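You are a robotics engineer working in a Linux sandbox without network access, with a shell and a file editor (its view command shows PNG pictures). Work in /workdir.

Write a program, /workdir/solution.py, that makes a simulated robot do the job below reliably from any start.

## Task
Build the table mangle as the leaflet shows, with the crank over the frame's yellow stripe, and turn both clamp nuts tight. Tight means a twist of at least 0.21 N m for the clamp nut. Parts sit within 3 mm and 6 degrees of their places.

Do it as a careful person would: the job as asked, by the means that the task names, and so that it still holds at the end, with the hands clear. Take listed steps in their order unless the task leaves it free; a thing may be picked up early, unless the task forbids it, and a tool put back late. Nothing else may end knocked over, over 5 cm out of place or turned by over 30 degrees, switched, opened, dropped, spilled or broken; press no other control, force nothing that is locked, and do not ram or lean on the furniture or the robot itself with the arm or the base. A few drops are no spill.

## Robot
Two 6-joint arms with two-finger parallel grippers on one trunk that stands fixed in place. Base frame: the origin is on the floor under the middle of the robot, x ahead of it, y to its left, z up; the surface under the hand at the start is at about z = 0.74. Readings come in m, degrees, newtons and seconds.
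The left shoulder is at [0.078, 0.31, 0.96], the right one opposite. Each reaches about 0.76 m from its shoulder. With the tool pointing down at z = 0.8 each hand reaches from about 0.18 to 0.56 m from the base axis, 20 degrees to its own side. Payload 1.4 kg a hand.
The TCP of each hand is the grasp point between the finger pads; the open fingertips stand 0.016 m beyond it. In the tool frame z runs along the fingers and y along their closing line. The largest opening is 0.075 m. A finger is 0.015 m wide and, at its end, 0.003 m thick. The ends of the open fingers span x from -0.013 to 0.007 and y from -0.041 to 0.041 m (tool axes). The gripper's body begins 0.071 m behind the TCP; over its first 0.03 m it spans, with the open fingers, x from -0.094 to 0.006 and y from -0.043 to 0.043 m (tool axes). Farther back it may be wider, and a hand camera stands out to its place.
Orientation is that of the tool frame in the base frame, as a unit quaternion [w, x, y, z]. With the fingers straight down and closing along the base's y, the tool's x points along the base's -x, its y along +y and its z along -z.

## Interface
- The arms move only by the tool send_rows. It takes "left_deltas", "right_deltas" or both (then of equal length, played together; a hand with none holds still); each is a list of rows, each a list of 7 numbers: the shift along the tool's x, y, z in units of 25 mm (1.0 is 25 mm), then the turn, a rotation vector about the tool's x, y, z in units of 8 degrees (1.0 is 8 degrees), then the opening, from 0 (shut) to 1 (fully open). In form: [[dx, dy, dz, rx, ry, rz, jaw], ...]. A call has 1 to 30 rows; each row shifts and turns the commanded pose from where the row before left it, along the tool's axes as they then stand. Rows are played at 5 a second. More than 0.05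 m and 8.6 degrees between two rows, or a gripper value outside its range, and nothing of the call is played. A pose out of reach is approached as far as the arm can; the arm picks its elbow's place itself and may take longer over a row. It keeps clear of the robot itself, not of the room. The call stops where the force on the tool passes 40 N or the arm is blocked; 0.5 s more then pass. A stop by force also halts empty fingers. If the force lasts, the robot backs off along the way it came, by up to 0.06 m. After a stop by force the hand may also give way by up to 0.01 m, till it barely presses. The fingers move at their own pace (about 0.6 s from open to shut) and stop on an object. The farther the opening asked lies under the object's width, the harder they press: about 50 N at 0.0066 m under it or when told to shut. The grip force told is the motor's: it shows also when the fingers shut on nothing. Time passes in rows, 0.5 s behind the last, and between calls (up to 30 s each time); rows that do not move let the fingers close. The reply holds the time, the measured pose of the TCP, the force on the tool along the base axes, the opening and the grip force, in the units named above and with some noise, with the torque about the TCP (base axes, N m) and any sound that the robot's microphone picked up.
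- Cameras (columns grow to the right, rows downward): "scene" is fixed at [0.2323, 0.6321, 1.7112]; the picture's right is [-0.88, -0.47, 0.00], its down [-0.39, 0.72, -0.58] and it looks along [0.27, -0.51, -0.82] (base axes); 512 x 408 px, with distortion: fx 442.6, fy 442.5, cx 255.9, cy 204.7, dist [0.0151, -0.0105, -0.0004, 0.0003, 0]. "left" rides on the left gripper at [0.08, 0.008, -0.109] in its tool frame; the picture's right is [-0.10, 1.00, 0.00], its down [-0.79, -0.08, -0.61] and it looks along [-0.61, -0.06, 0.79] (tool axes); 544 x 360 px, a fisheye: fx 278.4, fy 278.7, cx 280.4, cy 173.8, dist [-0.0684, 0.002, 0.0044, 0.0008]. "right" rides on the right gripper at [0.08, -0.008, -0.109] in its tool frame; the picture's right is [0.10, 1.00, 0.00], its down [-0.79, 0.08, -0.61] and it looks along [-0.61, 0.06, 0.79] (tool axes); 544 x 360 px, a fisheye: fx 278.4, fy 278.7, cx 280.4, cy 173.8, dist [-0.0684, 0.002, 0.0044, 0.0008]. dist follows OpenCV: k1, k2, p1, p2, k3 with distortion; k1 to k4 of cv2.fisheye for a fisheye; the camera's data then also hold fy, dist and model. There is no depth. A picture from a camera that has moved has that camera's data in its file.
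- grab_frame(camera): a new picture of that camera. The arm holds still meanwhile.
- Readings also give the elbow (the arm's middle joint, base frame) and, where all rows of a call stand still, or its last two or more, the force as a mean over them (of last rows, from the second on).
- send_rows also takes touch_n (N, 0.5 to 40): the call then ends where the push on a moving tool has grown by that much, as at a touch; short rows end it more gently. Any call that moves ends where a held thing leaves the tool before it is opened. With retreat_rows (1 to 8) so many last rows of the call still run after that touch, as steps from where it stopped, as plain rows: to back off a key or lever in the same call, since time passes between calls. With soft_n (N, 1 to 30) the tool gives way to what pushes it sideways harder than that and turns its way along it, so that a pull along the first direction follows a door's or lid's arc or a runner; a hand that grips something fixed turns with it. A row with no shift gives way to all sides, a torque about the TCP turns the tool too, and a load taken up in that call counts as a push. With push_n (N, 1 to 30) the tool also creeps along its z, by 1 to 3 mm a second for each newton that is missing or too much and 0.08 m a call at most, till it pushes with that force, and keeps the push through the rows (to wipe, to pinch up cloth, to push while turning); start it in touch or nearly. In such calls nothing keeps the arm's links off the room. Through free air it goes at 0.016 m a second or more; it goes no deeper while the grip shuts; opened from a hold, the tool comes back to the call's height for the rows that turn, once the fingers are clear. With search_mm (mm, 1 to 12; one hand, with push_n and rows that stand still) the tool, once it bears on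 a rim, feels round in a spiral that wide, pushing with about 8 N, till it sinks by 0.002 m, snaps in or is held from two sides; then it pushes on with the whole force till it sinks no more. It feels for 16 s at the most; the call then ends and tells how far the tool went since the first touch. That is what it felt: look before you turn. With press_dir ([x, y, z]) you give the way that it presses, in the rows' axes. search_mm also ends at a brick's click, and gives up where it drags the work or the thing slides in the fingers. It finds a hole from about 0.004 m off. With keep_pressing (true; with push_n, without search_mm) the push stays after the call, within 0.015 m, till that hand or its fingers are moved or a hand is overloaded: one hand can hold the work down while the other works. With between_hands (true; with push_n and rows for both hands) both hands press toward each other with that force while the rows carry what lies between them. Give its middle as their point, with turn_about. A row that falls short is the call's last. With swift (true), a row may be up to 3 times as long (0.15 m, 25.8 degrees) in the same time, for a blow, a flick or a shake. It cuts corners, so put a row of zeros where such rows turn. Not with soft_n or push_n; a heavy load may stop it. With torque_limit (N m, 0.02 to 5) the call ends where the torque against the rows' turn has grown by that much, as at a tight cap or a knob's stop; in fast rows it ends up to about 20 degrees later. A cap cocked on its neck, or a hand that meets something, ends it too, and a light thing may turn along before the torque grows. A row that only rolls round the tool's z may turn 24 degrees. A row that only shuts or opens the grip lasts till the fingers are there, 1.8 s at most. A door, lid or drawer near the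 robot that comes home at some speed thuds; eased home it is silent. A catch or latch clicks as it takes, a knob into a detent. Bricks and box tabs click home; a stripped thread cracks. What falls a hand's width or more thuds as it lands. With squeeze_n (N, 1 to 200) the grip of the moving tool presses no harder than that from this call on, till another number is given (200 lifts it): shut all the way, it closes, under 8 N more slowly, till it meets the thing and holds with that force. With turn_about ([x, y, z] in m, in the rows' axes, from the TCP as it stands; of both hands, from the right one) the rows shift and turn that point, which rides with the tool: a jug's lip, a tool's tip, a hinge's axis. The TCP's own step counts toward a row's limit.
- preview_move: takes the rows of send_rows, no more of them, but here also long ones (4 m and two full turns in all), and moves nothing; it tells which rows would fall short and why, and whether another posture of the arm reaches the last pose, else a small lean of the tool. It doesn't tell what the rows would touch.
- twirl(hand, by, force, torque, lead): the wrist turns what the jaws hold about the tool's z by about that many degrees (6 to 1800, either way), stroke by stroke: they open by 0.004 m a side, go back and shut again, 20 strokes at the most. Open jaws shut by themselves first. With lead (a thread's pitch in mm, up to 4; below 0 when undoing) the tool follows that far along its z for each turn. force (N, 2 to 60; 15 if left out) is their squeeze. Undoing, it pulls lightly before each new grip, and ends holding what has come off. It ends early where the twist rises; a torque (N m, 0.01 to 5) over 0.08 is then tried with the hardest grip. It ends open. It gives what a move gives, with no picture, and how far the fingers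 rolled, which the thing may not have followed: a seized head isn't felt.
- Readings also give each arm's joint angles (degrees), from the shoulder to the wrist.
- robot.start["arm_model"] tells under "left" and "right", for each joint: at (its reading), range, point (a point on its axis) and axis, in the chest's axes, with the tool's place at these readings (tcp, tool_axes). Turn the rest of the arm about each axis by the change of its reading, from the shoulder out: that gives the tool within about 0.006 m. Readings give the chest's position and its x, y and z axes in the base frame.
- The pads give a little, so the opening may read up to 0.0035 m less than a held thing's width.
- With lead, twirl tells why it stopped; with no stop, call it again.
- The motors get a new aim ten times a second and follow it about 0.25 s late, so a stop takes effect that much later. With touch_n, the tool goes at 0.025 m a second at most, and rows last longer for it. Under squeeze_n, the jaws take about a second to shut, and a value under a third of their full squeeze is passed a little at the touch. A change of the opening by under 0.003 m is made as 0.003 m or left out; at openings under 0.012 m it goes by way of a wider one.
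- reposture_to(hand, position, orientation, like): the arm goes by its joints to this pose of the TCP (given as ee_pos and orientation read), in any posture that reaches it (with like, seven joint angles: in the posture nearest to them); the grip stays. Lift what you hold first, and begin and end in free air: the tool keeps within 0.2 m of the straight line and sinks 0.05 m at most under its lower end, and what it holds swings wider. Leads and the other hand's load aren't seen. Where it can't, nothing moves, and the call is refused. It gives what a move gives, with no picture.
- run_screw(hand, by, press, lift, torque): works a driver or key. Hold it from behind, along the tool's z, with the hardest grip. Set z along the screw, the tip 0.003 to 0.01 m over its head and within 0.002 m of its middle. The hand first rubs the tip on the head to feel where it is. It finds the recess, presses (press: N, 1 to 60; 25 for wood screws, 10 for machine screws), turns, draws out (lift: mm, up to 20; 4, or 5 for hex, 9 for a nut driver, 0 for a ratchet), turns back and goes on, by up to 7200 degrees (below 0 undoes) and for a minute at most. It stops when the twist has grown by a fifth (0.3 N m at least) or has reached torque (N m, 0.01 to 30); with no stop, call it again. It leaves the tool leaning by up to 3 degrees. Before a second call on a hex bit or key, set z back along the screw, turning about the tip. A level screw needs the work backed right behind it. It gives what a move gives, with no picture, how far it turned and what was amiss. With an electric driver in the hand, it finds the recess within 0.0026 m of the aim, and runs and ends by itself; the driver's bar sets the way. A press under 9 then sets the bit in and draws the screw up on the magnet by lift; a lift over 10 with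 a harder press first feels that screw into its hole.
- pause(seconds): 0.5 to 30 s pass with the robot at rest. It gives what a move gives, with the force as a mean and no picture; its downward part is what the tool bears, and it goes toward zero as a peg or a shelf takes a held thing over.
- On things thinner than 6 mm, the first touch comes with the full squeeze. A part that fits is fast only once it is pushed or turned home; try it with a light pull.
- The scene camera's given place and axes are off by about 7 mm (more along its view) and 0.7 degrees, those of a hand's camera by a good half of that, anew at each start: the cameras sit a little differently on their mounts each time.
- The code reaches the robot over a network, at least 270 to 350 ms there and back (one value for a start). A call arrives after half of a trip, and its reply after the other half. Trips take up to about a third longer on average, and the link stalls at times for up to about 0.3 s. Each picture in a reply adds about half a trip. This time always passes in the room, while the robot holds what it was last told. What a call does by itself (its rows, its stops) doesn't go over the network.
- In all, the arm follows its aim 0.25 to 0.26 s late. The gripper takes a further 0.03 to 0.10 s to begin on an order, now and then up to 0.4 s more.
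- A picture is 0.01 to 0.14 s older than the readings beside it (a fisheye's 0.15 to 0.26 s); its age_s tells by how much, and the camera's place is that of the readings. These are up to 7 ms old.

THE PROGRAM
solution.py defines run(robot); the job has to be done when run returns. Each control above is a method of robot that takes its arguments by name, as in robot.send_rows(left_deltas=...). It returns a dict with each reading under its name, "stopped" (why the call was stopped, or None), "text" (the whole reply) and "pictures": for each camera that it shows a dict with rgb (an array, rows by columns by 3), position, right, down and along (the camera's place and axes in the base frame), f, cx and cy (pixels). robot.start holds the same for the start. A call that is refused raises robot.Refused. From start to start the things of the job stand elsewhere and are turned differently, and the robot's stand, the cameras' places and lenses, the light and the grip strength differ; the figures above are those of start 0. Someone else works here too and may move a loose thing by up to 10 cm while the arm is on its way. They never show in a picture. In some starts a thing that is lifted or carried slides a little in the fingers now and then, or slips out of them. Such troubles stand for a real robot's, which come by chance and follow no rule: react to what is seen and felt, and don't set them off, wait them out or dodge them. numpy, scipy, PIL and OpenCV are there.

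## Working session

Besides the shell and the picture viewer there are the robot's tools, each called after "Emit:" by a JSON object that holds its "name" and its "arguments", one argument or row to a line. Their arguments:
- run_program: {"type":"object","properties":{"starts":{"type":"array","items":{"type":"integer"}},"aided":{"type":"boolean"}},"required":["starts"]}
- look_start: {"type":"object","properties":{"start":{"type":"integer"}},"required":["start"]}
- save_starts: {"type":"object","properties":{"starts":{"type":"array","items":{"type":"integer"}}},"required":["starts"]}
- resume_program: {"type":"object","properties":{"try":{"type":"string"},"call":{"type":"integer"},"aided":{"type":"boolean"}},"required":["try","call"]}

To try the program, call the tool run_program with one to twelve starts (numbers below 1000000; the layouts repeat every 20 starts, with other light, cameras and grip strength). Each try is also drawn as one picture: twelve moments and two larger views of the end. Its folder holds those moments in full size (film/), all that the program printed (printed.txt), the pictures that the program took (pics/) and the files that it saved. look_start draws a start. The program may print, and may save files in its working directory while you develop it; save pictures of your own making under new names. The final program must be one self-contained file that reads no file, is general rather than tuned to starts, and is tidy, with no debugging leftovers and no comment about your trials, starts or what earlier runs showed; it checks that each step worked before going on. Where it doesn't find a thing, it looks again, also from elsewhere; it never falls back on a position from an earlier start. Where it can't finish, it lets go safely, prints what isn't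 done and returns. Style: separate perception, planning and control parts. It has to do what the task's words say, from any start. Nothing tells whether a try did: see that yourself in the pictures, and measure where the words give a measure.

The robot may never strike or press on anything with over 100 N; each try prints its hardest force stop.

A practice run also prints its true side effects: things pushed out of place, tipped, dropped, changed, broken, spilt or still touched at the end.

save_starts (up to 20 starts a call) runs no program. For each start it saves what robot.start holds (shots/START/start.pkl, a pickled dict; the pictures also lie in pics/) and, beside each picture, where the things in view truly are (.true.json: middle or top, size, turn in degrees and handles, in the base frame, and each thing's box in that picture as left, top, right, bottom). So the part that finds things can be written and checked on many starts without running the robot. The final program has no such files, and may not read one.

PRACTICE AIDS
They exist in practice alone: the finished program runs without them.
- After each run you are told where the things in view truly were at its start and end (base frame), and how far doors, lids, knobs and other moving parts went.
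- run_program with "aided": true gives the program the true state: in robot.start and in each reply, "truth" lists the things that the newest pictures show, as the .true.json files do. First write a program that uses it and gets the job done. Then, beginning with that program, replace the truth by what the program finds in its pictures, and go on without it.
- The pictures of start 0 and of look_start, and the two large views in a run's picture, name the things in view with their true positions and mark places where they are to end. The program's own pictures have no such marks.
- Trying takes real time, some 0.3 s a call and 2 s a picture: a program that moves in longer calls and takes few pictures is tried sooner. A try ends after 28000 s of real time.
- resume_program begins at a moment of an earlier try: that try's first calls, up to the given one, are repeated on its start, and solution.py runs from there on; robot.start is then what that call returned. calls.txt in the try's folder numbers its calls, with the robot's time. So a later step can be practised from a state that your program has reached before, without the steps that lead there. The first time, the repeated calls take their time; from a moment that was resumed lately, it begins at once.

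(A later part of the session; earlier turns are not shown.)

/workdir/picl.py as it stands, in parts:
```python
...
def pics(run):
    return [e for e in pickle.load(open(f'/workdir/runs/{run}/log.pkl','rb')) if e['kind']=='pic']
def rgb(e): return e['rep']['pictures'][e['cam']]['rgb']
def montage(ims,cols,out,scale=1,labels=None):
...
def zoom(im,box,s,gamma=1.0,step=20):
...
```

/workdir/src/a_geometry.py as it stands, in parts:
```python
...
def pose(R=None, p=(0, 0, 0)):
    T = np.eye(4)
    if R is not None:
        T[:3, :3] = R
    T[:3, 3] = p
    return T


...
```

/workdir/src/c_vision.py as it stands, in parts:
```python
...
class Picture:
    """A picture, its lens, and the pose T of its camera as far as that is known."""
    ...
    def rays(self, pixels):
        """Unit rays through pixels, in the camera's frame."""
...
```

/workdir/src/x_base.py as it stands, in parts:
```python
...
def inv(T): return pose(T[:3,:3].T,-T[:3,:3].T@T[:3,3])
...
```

Emit:
{"name": "run_program", "arguments": {
  "starts": [14],
  "aided": true
}}

```text
start 14: the program ran to its end; ended at 38 s after 31 calls; force stops 0; side effects: none; picture: runs/008_start14/film.png
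truly, at the start (base frame, m): mangle frame middle [0.549, -0.046, 0.836], turned -88.0 degrees; crank roller middle [0.426, 0.171, 0.759], turned 1.0 degrees; pressure roller middle [0.392, 0.258, 0.766], turned 1.0 degrees; drip pan middle [0.426, 0.4, 0.75], turned -19.0 degrees; mangle top bar middle [0.442, -0.293, 0.768], turned 15.0 degrees; bearing block middle [0.307, 0.066, 0.753], turned -72.0 degrees; feed board middle [0.483, -0.448, 0.758], turned 15.0 degrees; rubber spring middle [0.363, -0.091, 0.748], turned -49.0 degrees; bearing block middle [0.375, 0.03, 0.753], turned -3.0 degrees; feed board middle [0.464, -0.375, 0.758], turned 15.0 degrees; rubber spring middle [0.396, -0.169, 0.748], turned 159.0 degrees; clamp nut middle [0.311, -0.075, 0.747], turned -30.0 degrees; clamp nut middle [0.421, -0.055, 0.747], turned -46.0 degrees; roller rest middle [0.393, 0.223, 0.754], turned -89.0 degrees; ribbed board middle [0.461, -0.366, 0.747], turned -75.0 degrees
truly, at the end (base frame, m): mangle frame middle [0.426, -0.043, 0.836], turned -87.0 degrees; crank roller middle [0.426, 0.171, 0.759], turned 1.0 degrees; pressure roller middle [0.392, 0.258, 0.766], turned 1.0 degrees; drip pan middle [0.426, 0.4, 0.75], turned -19.0 degrees; mangle top bar middle [0.442, -0.293, 0.768], turned 15.0 degrees; bearing block middle [0.307, 0.066, 0.753], turned -72.0 degrees; feed board middle [0.483, -0.448, 0.758], turned 15.0 degrees; rubber spring middle [0.344, -0.091, 0.748], turned -51.0 degrees; bearing block middle [0.335, 0.029, 0.754], turned 3.0 degrees; feed board middle [0.464, -0.375, 0.758], turned 15.0 degrees; rubber spring middle [0.348, -0.169, 0.748], turned 165.0 degrees; clamp nut middle [0.311, -0.075, 0.747], turned -30.0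 degrees; clamp nut middle [0.337, -0.053, 0.747], turned -51.0 degrees; roller rest middle [0.393, 0.223, 0.754], turned -89.0 degrees; ribbed board middle [0.461, -0.366, 0.747], turned -75.0 degrees; leaflet middle [0.806, 0.048, 0.873], turned -85.0 degrees
rr [16.2953  0.5999  4.2   ] [10.9, 2.9, 0.9] [10.02, 3.51, 0.05] 0.0139 None
[{'name': 'mangle frame', 'centre': [0.548, -0.046, 0.836], 'size': [0.27, 0.156, 0.192], 'yaw': -88.0, 'tilt': 0, 'foot_top_z': [0.74, 0.933]}]
[-0.04, 0, 0]
left err [ 23.3779 -15.7643   5.4   ] [9.7, -2.9, -3.0] [9.52, -3.79, -3.84] 0.0139 None
right err [24.6953  2.5999  6.    ] [11.9, 3.0, 0.2] [12.14, 2.85, -0.06] 0.0139 None
[{'name': 'mangle frame', 'centre': [0.54, -0.046, 0.839], 'size': [0.27, 0.156, 0.192], 'yaw': -88.0, 'tilt': 3, 'foot_top_z': [0.74, 0.939]}]
[-0.04, 0, 0.02]
left err [ 10.0779 -14.1643 -15.    ] [5.6, -3.0, -7.8] [6.25, -2.92, -6.98] 0.0139 None
right err [ 12.6953   1.2999 -13.3   ] [11.4, 5.1, -1.6] [11.32, 3.56, -2.42] 0.0139 None
[{'name': 'mangle frame', 'centre': [0.525, -0.045, 0.838], 'size': [0.27, 0.156, 0.192], 'yaw': -87.0, 'tilt': 2, 'foot_top_z': [0.74, 0.936]}]
[-0.04, 0, 0.04]
left err [ -3.5221 -12.5643 -36.6   ] [3.1, -2.0, -12.6] [3.6, -2.67, -11.9] 0.0139 None
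right err [ -3.0047   0.2999 -33.    ] [7.6, 4.0, -4.9] [7.17, 4.06, -5.37] 0.0139 None
[{'name': 'mangle frame', 'centre': [0.508, -0.045, 0.836], 'size': [0.27, 0.156, 0.192], 'yaw': -87.0, 'tilt': 0, 'foot_top_z': [0.74, 0.932]}]
[-0.04, 0, 0.06]
left err [-15.9221 -11.9643 -56.    ] [1.9, -2.3, -15.4] [2.02, -2.0, -15.4] 0.0139 None
right err [-14.9047   0.1999 -51.4   ] [5.3, 3.8, -7.2] [6.46, 3.54, -8.03] 0.0139 None
[{'name': 'mangle frame', 'centre': [0.495, -0.044, 0.836], 'size': [0.27, 0.156, 0.192], 'yaw': -87.0, 'tilt': 0, 'foot_top_z': [0.74, 0.932]}]
[-0.1, 0, 0.06]
left err [-24.2221 -14.0643 -53.    ] [1.6, -6.1, -16.2] [2.27, -5.11, -15.87] 0.0139 None
right err [-25.8047  -0.5001 -51.1   ] [6.0, 5.0, -10.0] [5.56, 5.17, -10.68] 0.0139 None
[{'name': 'mangle frame', 'centre': [0.426, -0.044, 0.838], 'size': [0.27, 0.156, 0.192], 'yaw': -87.0, 'tilt': 1, 'foot_top_z': [0.74, 0.937]}]
left err [-24.5221 -11.2643  -1.3   ] [-7.8, -0.5, 9.4] [-8.69, 0.5, 10.04] 0.0139 None
right err [-24.8047   2.1999   4.2   ] [-14.7, 2.0, 17.3] [-14.88, 1.78, 17.43] 0.0142 None
left err [ -9.2221 -14.5643   6.8   ] [-4.2, -2.2, 3.9] [-4.87, -1.68, 3.69] 0.0749 None
right err [-1.4047  0.7999  2.7   ] [0.4, 0.8, 0.8] [-1.08, 0.41, 2.02] 0.0749 None
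left go [0.3666 0.0627 0.9316] err mm [ 2.912  -1.6901 -2.1685] deg [-0.43  0.07 -0.07] F [1.6, -0.4, -0.4] t 36.8
right go [ 0.3744 -0.1602  0.9316] err mm [3.3294 0.1741 1.3315] deg [ 0.32 -0.28  0.24] F [1.4, -0.1, 0.3] t 38.2
```

View /workdir/runs/008_start14/film.png

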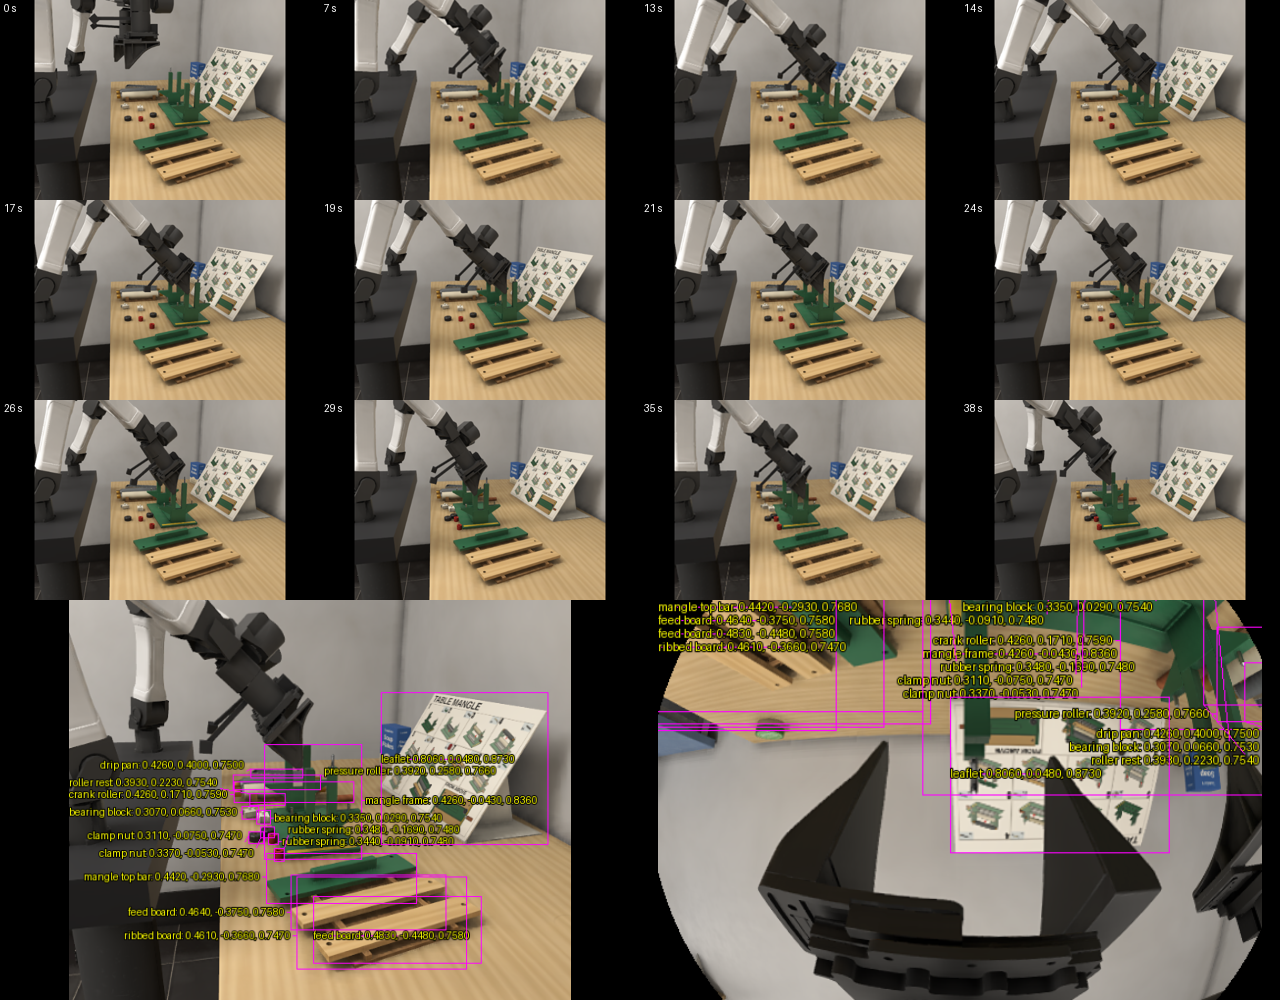

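```bash
cd /workdir; head -30 runs/008_start14/printed.txt | cut -c1-220; ls runs/008_start14/film
```

```text
{'name': 'mangle frame', 'centre': [0.549, -0.046, 0.836], 'size': [0.27, 0.156, 0.192], 'yaw': -88.0, 'tilt': 0, 'foot_top_z': [0.74, 0.932]}
left go [0.4666 0.0627 0.9316] err mm [-1.488  -4.7901  5.9315] deg [-0.89 -0.19 -0.14] F [-0.4, 0.1, 0.3] t 2.3
left go [0.5231 0.0647 0.875 ] err mm [-3.8221 -1.3643  0.4   ] deg [0.18 0.08 0.56] F [-2.0, 1.0, 0.6] t 4.2
right go [ 0.4744 -0.1602  0.9316] err mm [ 0.7294 -1.1259  6.4315] deg [ 0.64 -0.06 -0.25] F [-1.2, -0.5, 0.0] t 7.0
right go [ 0.5309 -0.1582  0.875 ] err mm [-4.0047 -0.2001  3.1   ] deg [-0.09  0.44 -0.3 ] F [-2.4, -1.8, 0.1] t 8.9
left err [ -1.7221 -11.5643   0.5   ] [-4.2, 2.0, 2.9] [-2.86, 1.22, 2.44] 0.0142 None
right err [-1.8047 -0.3001  3.8   ] [-0.8, 1.2, -0.1] [0.14, 1.36, 0.13] 0.0142 None
left err [ -1.7221 -11.4643   0.5   ] [-3.3, 0.9, 1.8] [-3.2, 1.46, 0.82] 0.0139 None
right err [-1.8047 -0.3001  3.8   ] [-1.6, 0.6, 0.3] [-0.99, 1.0, 0.33] 0.0142 None
[-0.02, 0, 0]
left err [ 14.4779 -14.9643   2.8   ] [7.0, -2.5, -1.2] [7.49, -3.12, -1.0] 0.0139 None
right err [16.2953  0.5999  4.2   ] [10.9, 2.9, 0.9] [10.02, 3.51, 0.05] 0.0139 None
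[{'name': 'mangle frame', 'centre': [0.548, -0.046, 0.836], 'size': [0.27, 0.156, 0.192], 'yaw': -88.0, 'tilt': 0, 'foot_top_z': [0.74, 0.933]}]
[-0.04, 0, 0]
left err [ 23.3779 -15.7643   5.4   ] [9.7, -2.9, -3.0] [9.52, -3.79, -3.84] 0.0139 None
right err [24.6953  2.5999  6.    ] [11.9, 3.0, 0.2] [12.14, 2.85, -0.06] 0.0139 None
[{'name': 'mangle frame', 'centre': [0.54, -0.046, 0.839], 'size': [0.27, 0.156, 0.192], 'yaw': -88.0, 'tilt': 3, 'foot_top_z': [0.74, 0.939]}]
[-0.04, 0, 0.02]
left err [ 10.0779 -14.1643 -15.    ] [5.6, -3.0, -7.8] [6.25, -2.92, -6.98] 0.0139 None
right err [ 12.6953   1.2999 -13.3   ] [11.4, 5.1, -1.6] [11.32, 3.56, -2.42] 0.0139 None
[{'name': 'mangle frame', 'centre': [0.525, -0.045, 0.838], 'size': [0.27, 0.156, 0.192], 'yaw': -87.0, 'tilt': 2, 'foot_top_z': [0.74, 0.936]}]
[-0.04, 0, 0.04]
left err [ -3.5221 -12.5643 -36.6   ] [3.1, -2.0, -12.6] [3.6, -2.67, -11.9] 0.0139 None
right err [ -3.0047   0.2999 -33.    ] [7.6, 4.0, -4.9] [7.17, 4.06, -5.37] 0.0139 None
[{'name': 'mangle frame', 'centre': [0.508, -0.045, 0.836], 'size': [0.27, 0.156, 0.192], 'yaw': -87.0, 'tilt': 0, 'foot_top_z': [0.74, 0.932]}]
[-0.04, 0, 0.06]
left err [-15.9221 -11.9643 -56.    ] [1.9, -2.3, -15.4] [2.02, -2.0, -15.4] 0.0139 None
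right err [-14.9047   0.1999 -51.4   ] [5.3, 3.8, -7.2] [6.46, 3.54, -8.03] 0.0139 None
[{'name': 'mangle frame', 'centre': [0.495, -0.044, 0.836], 'size': [0.27, 0.156, 0.192], 'yaw': -87.0, 'tilt': 0, 'foot_top_z': [0.74, 0.932]}]
[-0.1, 0, 0.06]
00_0s.png
01_7s.png
02_13s.png
03_14s.png
04_17s.png
05_19s.png
06_21s.png
07_24s.png
08_26s.png
09_29s.png
10_35s.png
11_38s.png
```

```bash
cd /workdir; cat refine.py; python -c "
from picl import *
P=pics('004_start12')
z=lambda i,b,s,g=1:zoom(rgb(P[i]),b,s,g)
montage([z(27,(110,0,230,110),5),z(29,(150,0,270,110),5),z(28,(90,0,230,125),4),z(28,(350,30,470,150),5),z(31,(30,65,150,175),5),z(25,(200,170,340,250),4)],3,'v/a.png')
montage([z(9,(265,0,345,60),7),z(11,(160,20,240,100),7),z(12,(205,0,290,65),7),z(10,(275,0,355,65),7),z(14,(215,0,285,50),8,.6),z(13,(240,30,300,85),9,.8)],3,'v/b.png')
"
```

```text
# offline: refine shape parameters over many pictures
import inspect
from scipy.spatial import cKDTree
def sample_index(shape):
    rows=[]; base=0
    for s in shape.solids:
        for a,b,_,_ in s.edges:
            L=np.linalg.norm(b-a)
            if L>0.5*MM:
                n=int(np.ceil(L/(1.5*MM))); ia=base+np.argmin(np.linalg.norm(s.points-a,axis=1)); ib=base+np.argmin(np.linalg.norm(s.points-b,axis=1))
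                rows+=[(ia,ib,(k+.5)/n) for k in range(n)]
        base+=len(s.points)
    return np.array(rows)
def refine(fn,views,free,iters=4,par=None,posew=None,reach=3,slack=0.8,verbose=True):
    """views: list of [pic,T,others]"""
    d={k:v.default for k,v in inspect.signature(fn).parameters.items()}; d.update(par or {})
    posew=np.diag([1e4]*3+[100]*3) if posew is None else posew
    for it in range(iters):
        S=fn(**d); idx=sample_index(S); tree=cKDTree(S.points)
        D=[]
        for k in free:
            c=(fn(**{**d,k:d[k]+0.01}).corners-S.corners)/0.01
            D.append(c[idx[:,0].astype(int)]*(1-idx[:,2:])+c[idx[:,1].astype(int)]*idx[:,2:])
        D=np.array(D); H=np.eye(len(free))*0.3; g=np.zeros(len(free)); sc=[]
        for v in views:
            pic,T,others=v
            o=Outline(pic,S,T,others)
            if len(o)<10: continue
            o.measure(pic,reach); J=jac(pic,T,o)
            for _ in range(4):
                m,w=o.match(pic,T,slack); w=w*o.weight
                T=T@twist(np.linalg.solve(J.T@(J*w[:,None])+posew,J.T@(w*m)))
            v[1]=T; m,w=o.match(pic,T,slack); w=w*o.weight; sc.append(w.sum()/o.weight.sum())
            Jp=np.einsum('knc,nc->nk',D[:,tree.query(o.points)[1]],J[:,:3])
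            A=np.linalg.inv(J.T@(J*w[:,None])+posew); B=J.T@(Jp*w[:,None])
            H+=Jp.T@(Jp*w[:,None])-B.T@A@B; g+=Jp.T@(w*m)-B.T@A@(J.T@(w*m))
        x=np.linalg.solve(H,g)*1.5
        for k,dx in zip(free,x): d[k]=float(d[k]+np.clip(dx,-1.5,1.5))
        if verbose and (it==iters-1 or it==0): print(round(np.mean(sc),3),', '.join(f'{k}={d[k]:.1f}' for k in free))
    return d
```

View /workdir/v/a.png

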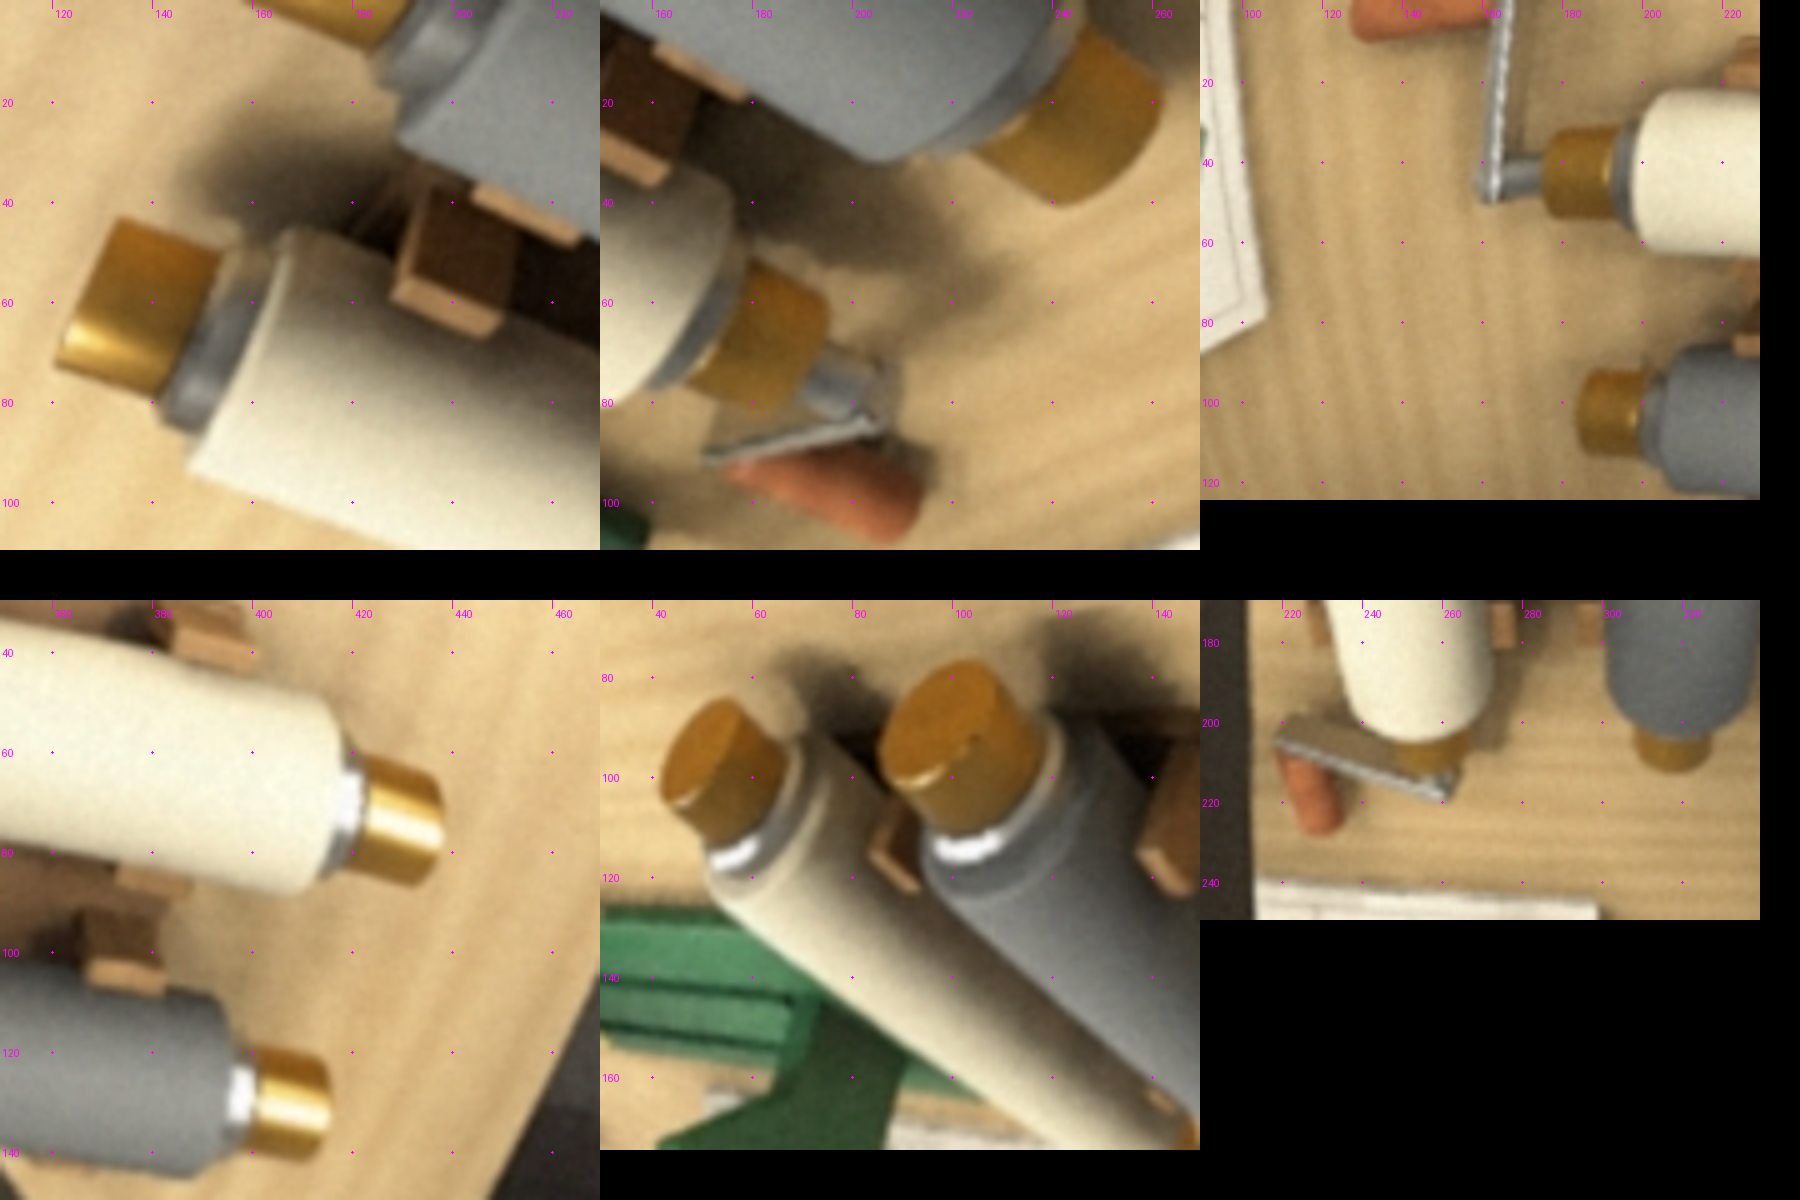

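View /workdir/v/b.png

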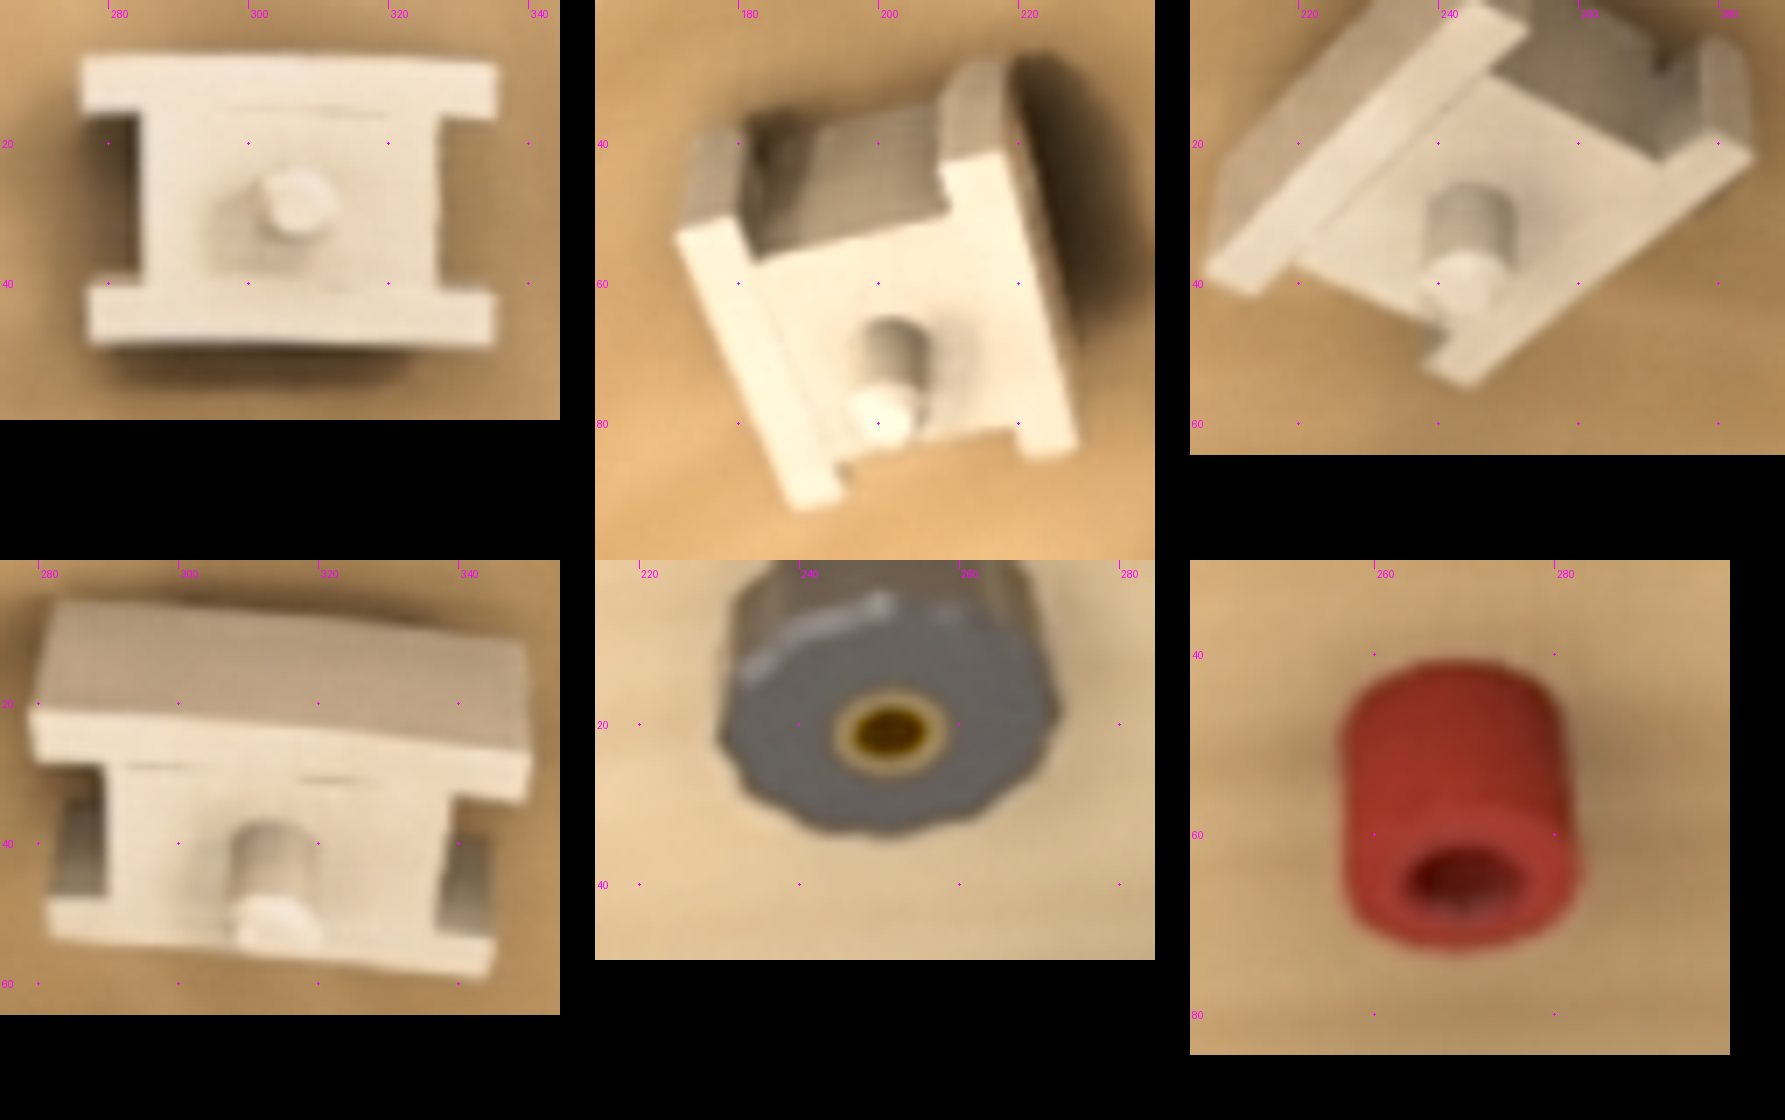

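```bash
cd /workdir; python -c "
from picl import *
P=pics('007_start16')
z=lambda i,b,s,g=1:zoom(rgb(P[i]),b,s,g)
montage([z(0,(100,130,490,360),4,.55),z(2,(100,130,490,360),4,.55)],1,'v/a.png')
montage([z(10,(190,120,350,290),5,.45),z(11,(100,90,340,290),4,.45),z(13,(190,80,350,290),4,.45),z(12,(140,90,350,290),4,.45)],2,'v/b.png')
for e in P[:5]: print(e['rd']['left_finger_gap'])
import pickle
for s in (0,1,2,7): 
    d=pickle.load(open(f'shots/{s}/start.pkl','rb')); print(d['chest position'],d['chest axes'])
print(d.keys())
"
```

```text
0.075
0.056
0.038
0.019
0.0
[0.0001, -0.0, 0.9598] [[1.0, 0.0, 0.0], [0.0, 1.0, 0.0], [0.0, 0.0, 1.0]]
[-0.0, -0.0, 0.9601] [[1.0, 0.0, 0.0], [0.0, 1.0, 0.0], [0.0, 0.0, 1.0]]
[-0.0, -0.0001, 0.9602] [[1.0, 0.0, 0.0], [0.0, 1.0, 0.0], [0.0, 0.0, 1.0]]
[0.0001, -0.0001, 0.9601] [[1.0, 0.0, 0.0], [0.0, 1.0, 0.0], [0.0, 0.0, 1.0]]
dict_keys(['stopped', 'text', 'time', 'left_ee_pos', 'left_orientation', 'left_ft_force', 'left_wrist_torque', 'left_finger_gap', 'left_grip_force', 'left_joint angles', 'left_elbow', 'right_ee_pos', 'right_orientation', 'right_ft_force', 'right_wrist_torque', 'right_finger_gap', 'right_grip_force', 'right_joint angles', 'right_elbow', 'chest position', 'chest axes', 'pictures', 'arm_model'])
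```

View /workdir/v/a.png

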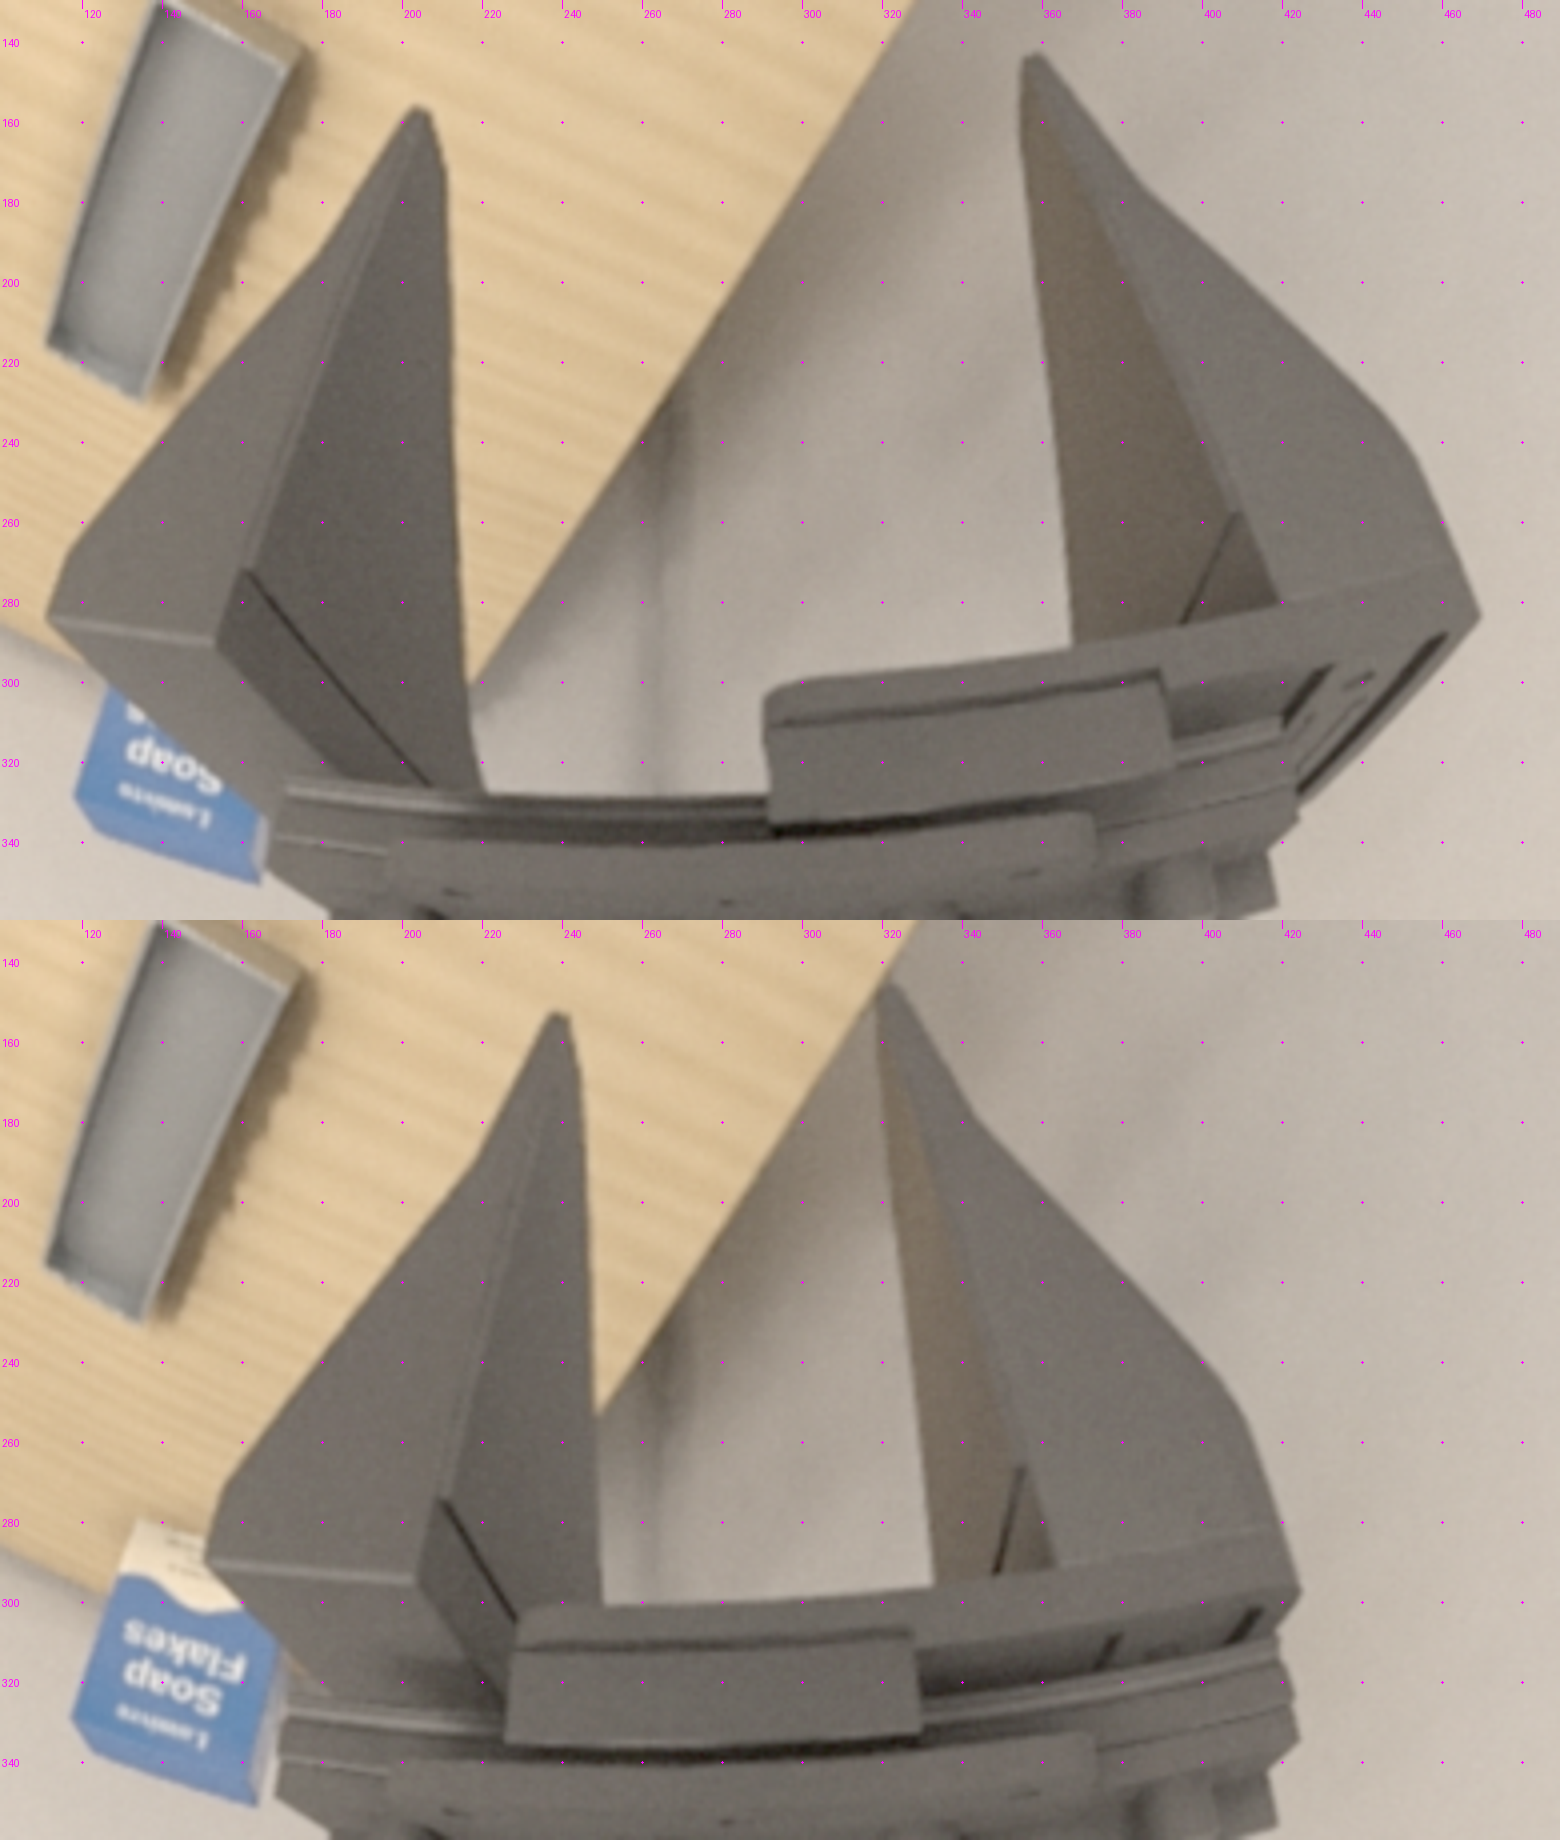

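View /workdir/v/b.png

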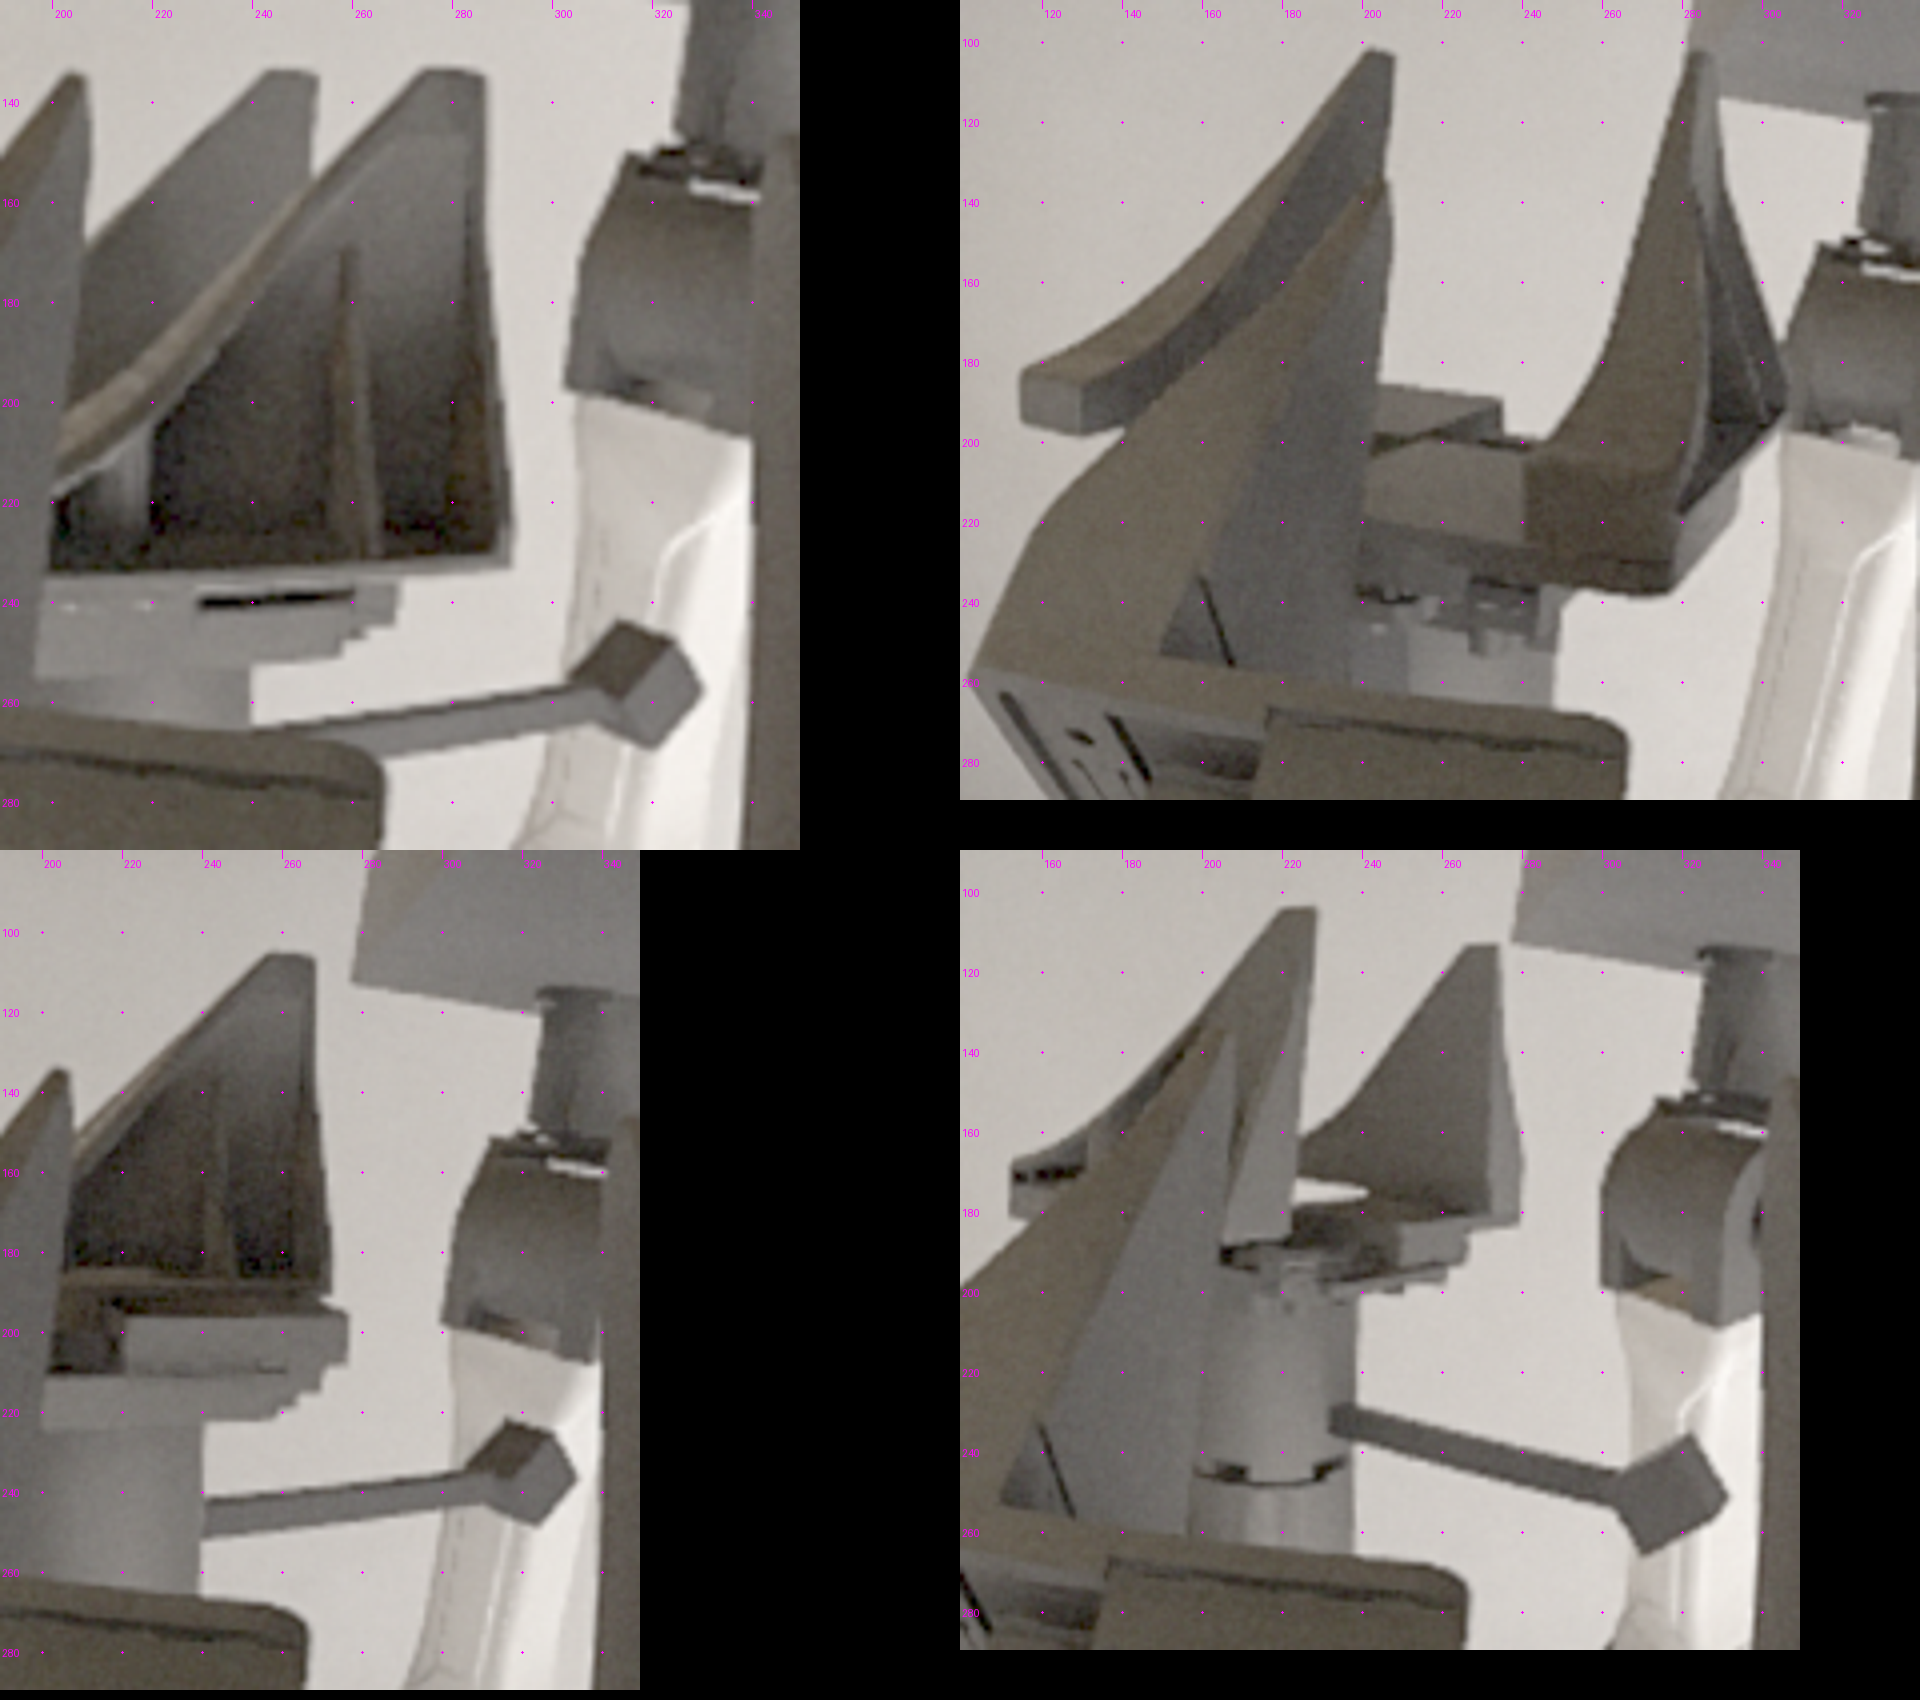

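```bash
cd /workdir; cat > t8.py <<'E'
exec(open('t4.py').read().split("if __name__")[0])
P=pics('007_start16')
def tcp(rd,side):
    q=rd[side+'_orientation']; return pose(Rotation.from_quat([*q[1:],q[0]]).as_matrix(),rd[side+'_ee_pos'])
pic=Picture(P[0]['rep']['pictures']['left']); M=inv(tcp(P[0]['rd'],'left'))@pic.T; print(M[:3,3]*1000); print(M[:3,:3])
def tri(obs):
    A=[];b=[]
    for px,s,g in obs:
        d=M[:3,:3]@pic.rays(np.array([px],float))[0]; o=M[:3,3].copy()
        o[1]=s*o[1]-g/2000; d[1]*=s; Q=np.eye(3)-np.outer(d,d); A.append(Q); b.append(Q@o)
    x=np.linalg.lstsq(np.vstack(A),np.concatenate(b),rcond=None)[0]; return x*1000,np.abs(np.vstack(A)@x-np.concatenate(b)).max()*1000
for n,o in dict(tip=[((204,156),-1,75),((238,152),-1,37.5),((357,143),1,75),((322,145),1,37.5)],
 kink=[((178,195),-1,75),((218,190),-1,37.5),((386,177),1,75),((344,180),1,37.5)],
 corner=[((116,268),-1,75),((155,271),-1,37.5),((450,238),1,75),((408,247),1,37.5)],
 base=[((111,284),-1,75),((151,289),-1,37.5)],base2=[((469,284),1,75),((424,297),1,37.5)],inner=[((153,290),-1,75),((203,295),-1,37.5)],
 slot=[((161,271),-1,75),((210,273),-1,37.5),((409,258),1,75),((355,266),1,37.5)],tipb=[((211,172),-1,75),((245,170),-1,37.5),((354,164),1,75),((319,165),1,37.5)],
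 rack=[((291,302),1,75),((229,303),1,37.5)],rack2=[((292,335),1,75),((226,335),1,37.5)],rack3=[((390,297),1,75),((327,306),1,37.5)]).items(): print(n,*tri(o))
for px,s,g in [((218,315),-1,75),((213,240),-1,75),((367,290),1,75),((361,230),1,75),((250,300),-1,37.5)]:
    d=M[:3,:3]@pic.rays(np.array([px],float))[0]; print(px,(M[:3,3]+d*(s*g/2000-M[1,3])/d[1])*1000)
for px in [(171,326),(423,308),(280,328),(166,345)]:
    d=M[:3,:3]@pic.rays(np.array([px],float))[0]; print(px,[(M[:3,3]+d*(z-M[2,3])/d[2])*1000 for z in(-.075,-.08)])
E
python t8.py
```

```text
[  79.36    7.86 -109.61]
[[-0.1  -0.79 -0.61]
 [ 1.   -0.08 -0.06]
 [-0.   -0.61  0.79]]
tip [ 2.57  3.24 11.19] 0.24428241020139516
kink [  4.25   8.66 -20.63] 0.8226412689638692
corner [ 10.09  21.51 -64.65] 1.9517750305892005
base [  6.23  23.68 -71.95] 0.1668120820448593
base2 [  2.28  26.6  -78.17] 0.066808964040585
inner [  5.02   4.86 -71.56] 0.10968669573837436
slot [  1.88   5.98 -61.41] 0.9253171120615303
tipb [-7.33  1.04  7.94] 0.782484514597951
rack [  4.12 -33.83 -73.78] 0.014546755752374574
rack2 [  4.19 -33.76 -84.84] 0.04886698370806797
rack3 [  6.36  -4.86 -77.14] 0.039445608106508656
(218, 315) [-51.98 -37.5  -54.77]
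(213, 240) [-27.78 -37.5  -22.03]
(367, 290) [-39.03  37.5  -50.97]
(361, 230) [-25.22  37.5  -24.06]
(250, 300) [-42.14 -18.75 -49.91]
(171, 326) [array([-21.15, -46.87, -75.  ]), array([ -6.62, -38.96, -80.  ])]
(423, 308) [array([-16.88,  52.96, -75.  ]), array([ -2.97,  46.44, -80.  ])]
(280, 328) [array([-16.12,  -1.58, -75.  ]), array([ -2.33,  -0.22, -80.  ])]
(166, 345) [array([-58.28, -68.11, -75.  ]), array([-38.4 , -57.13, -80.  ])]
```

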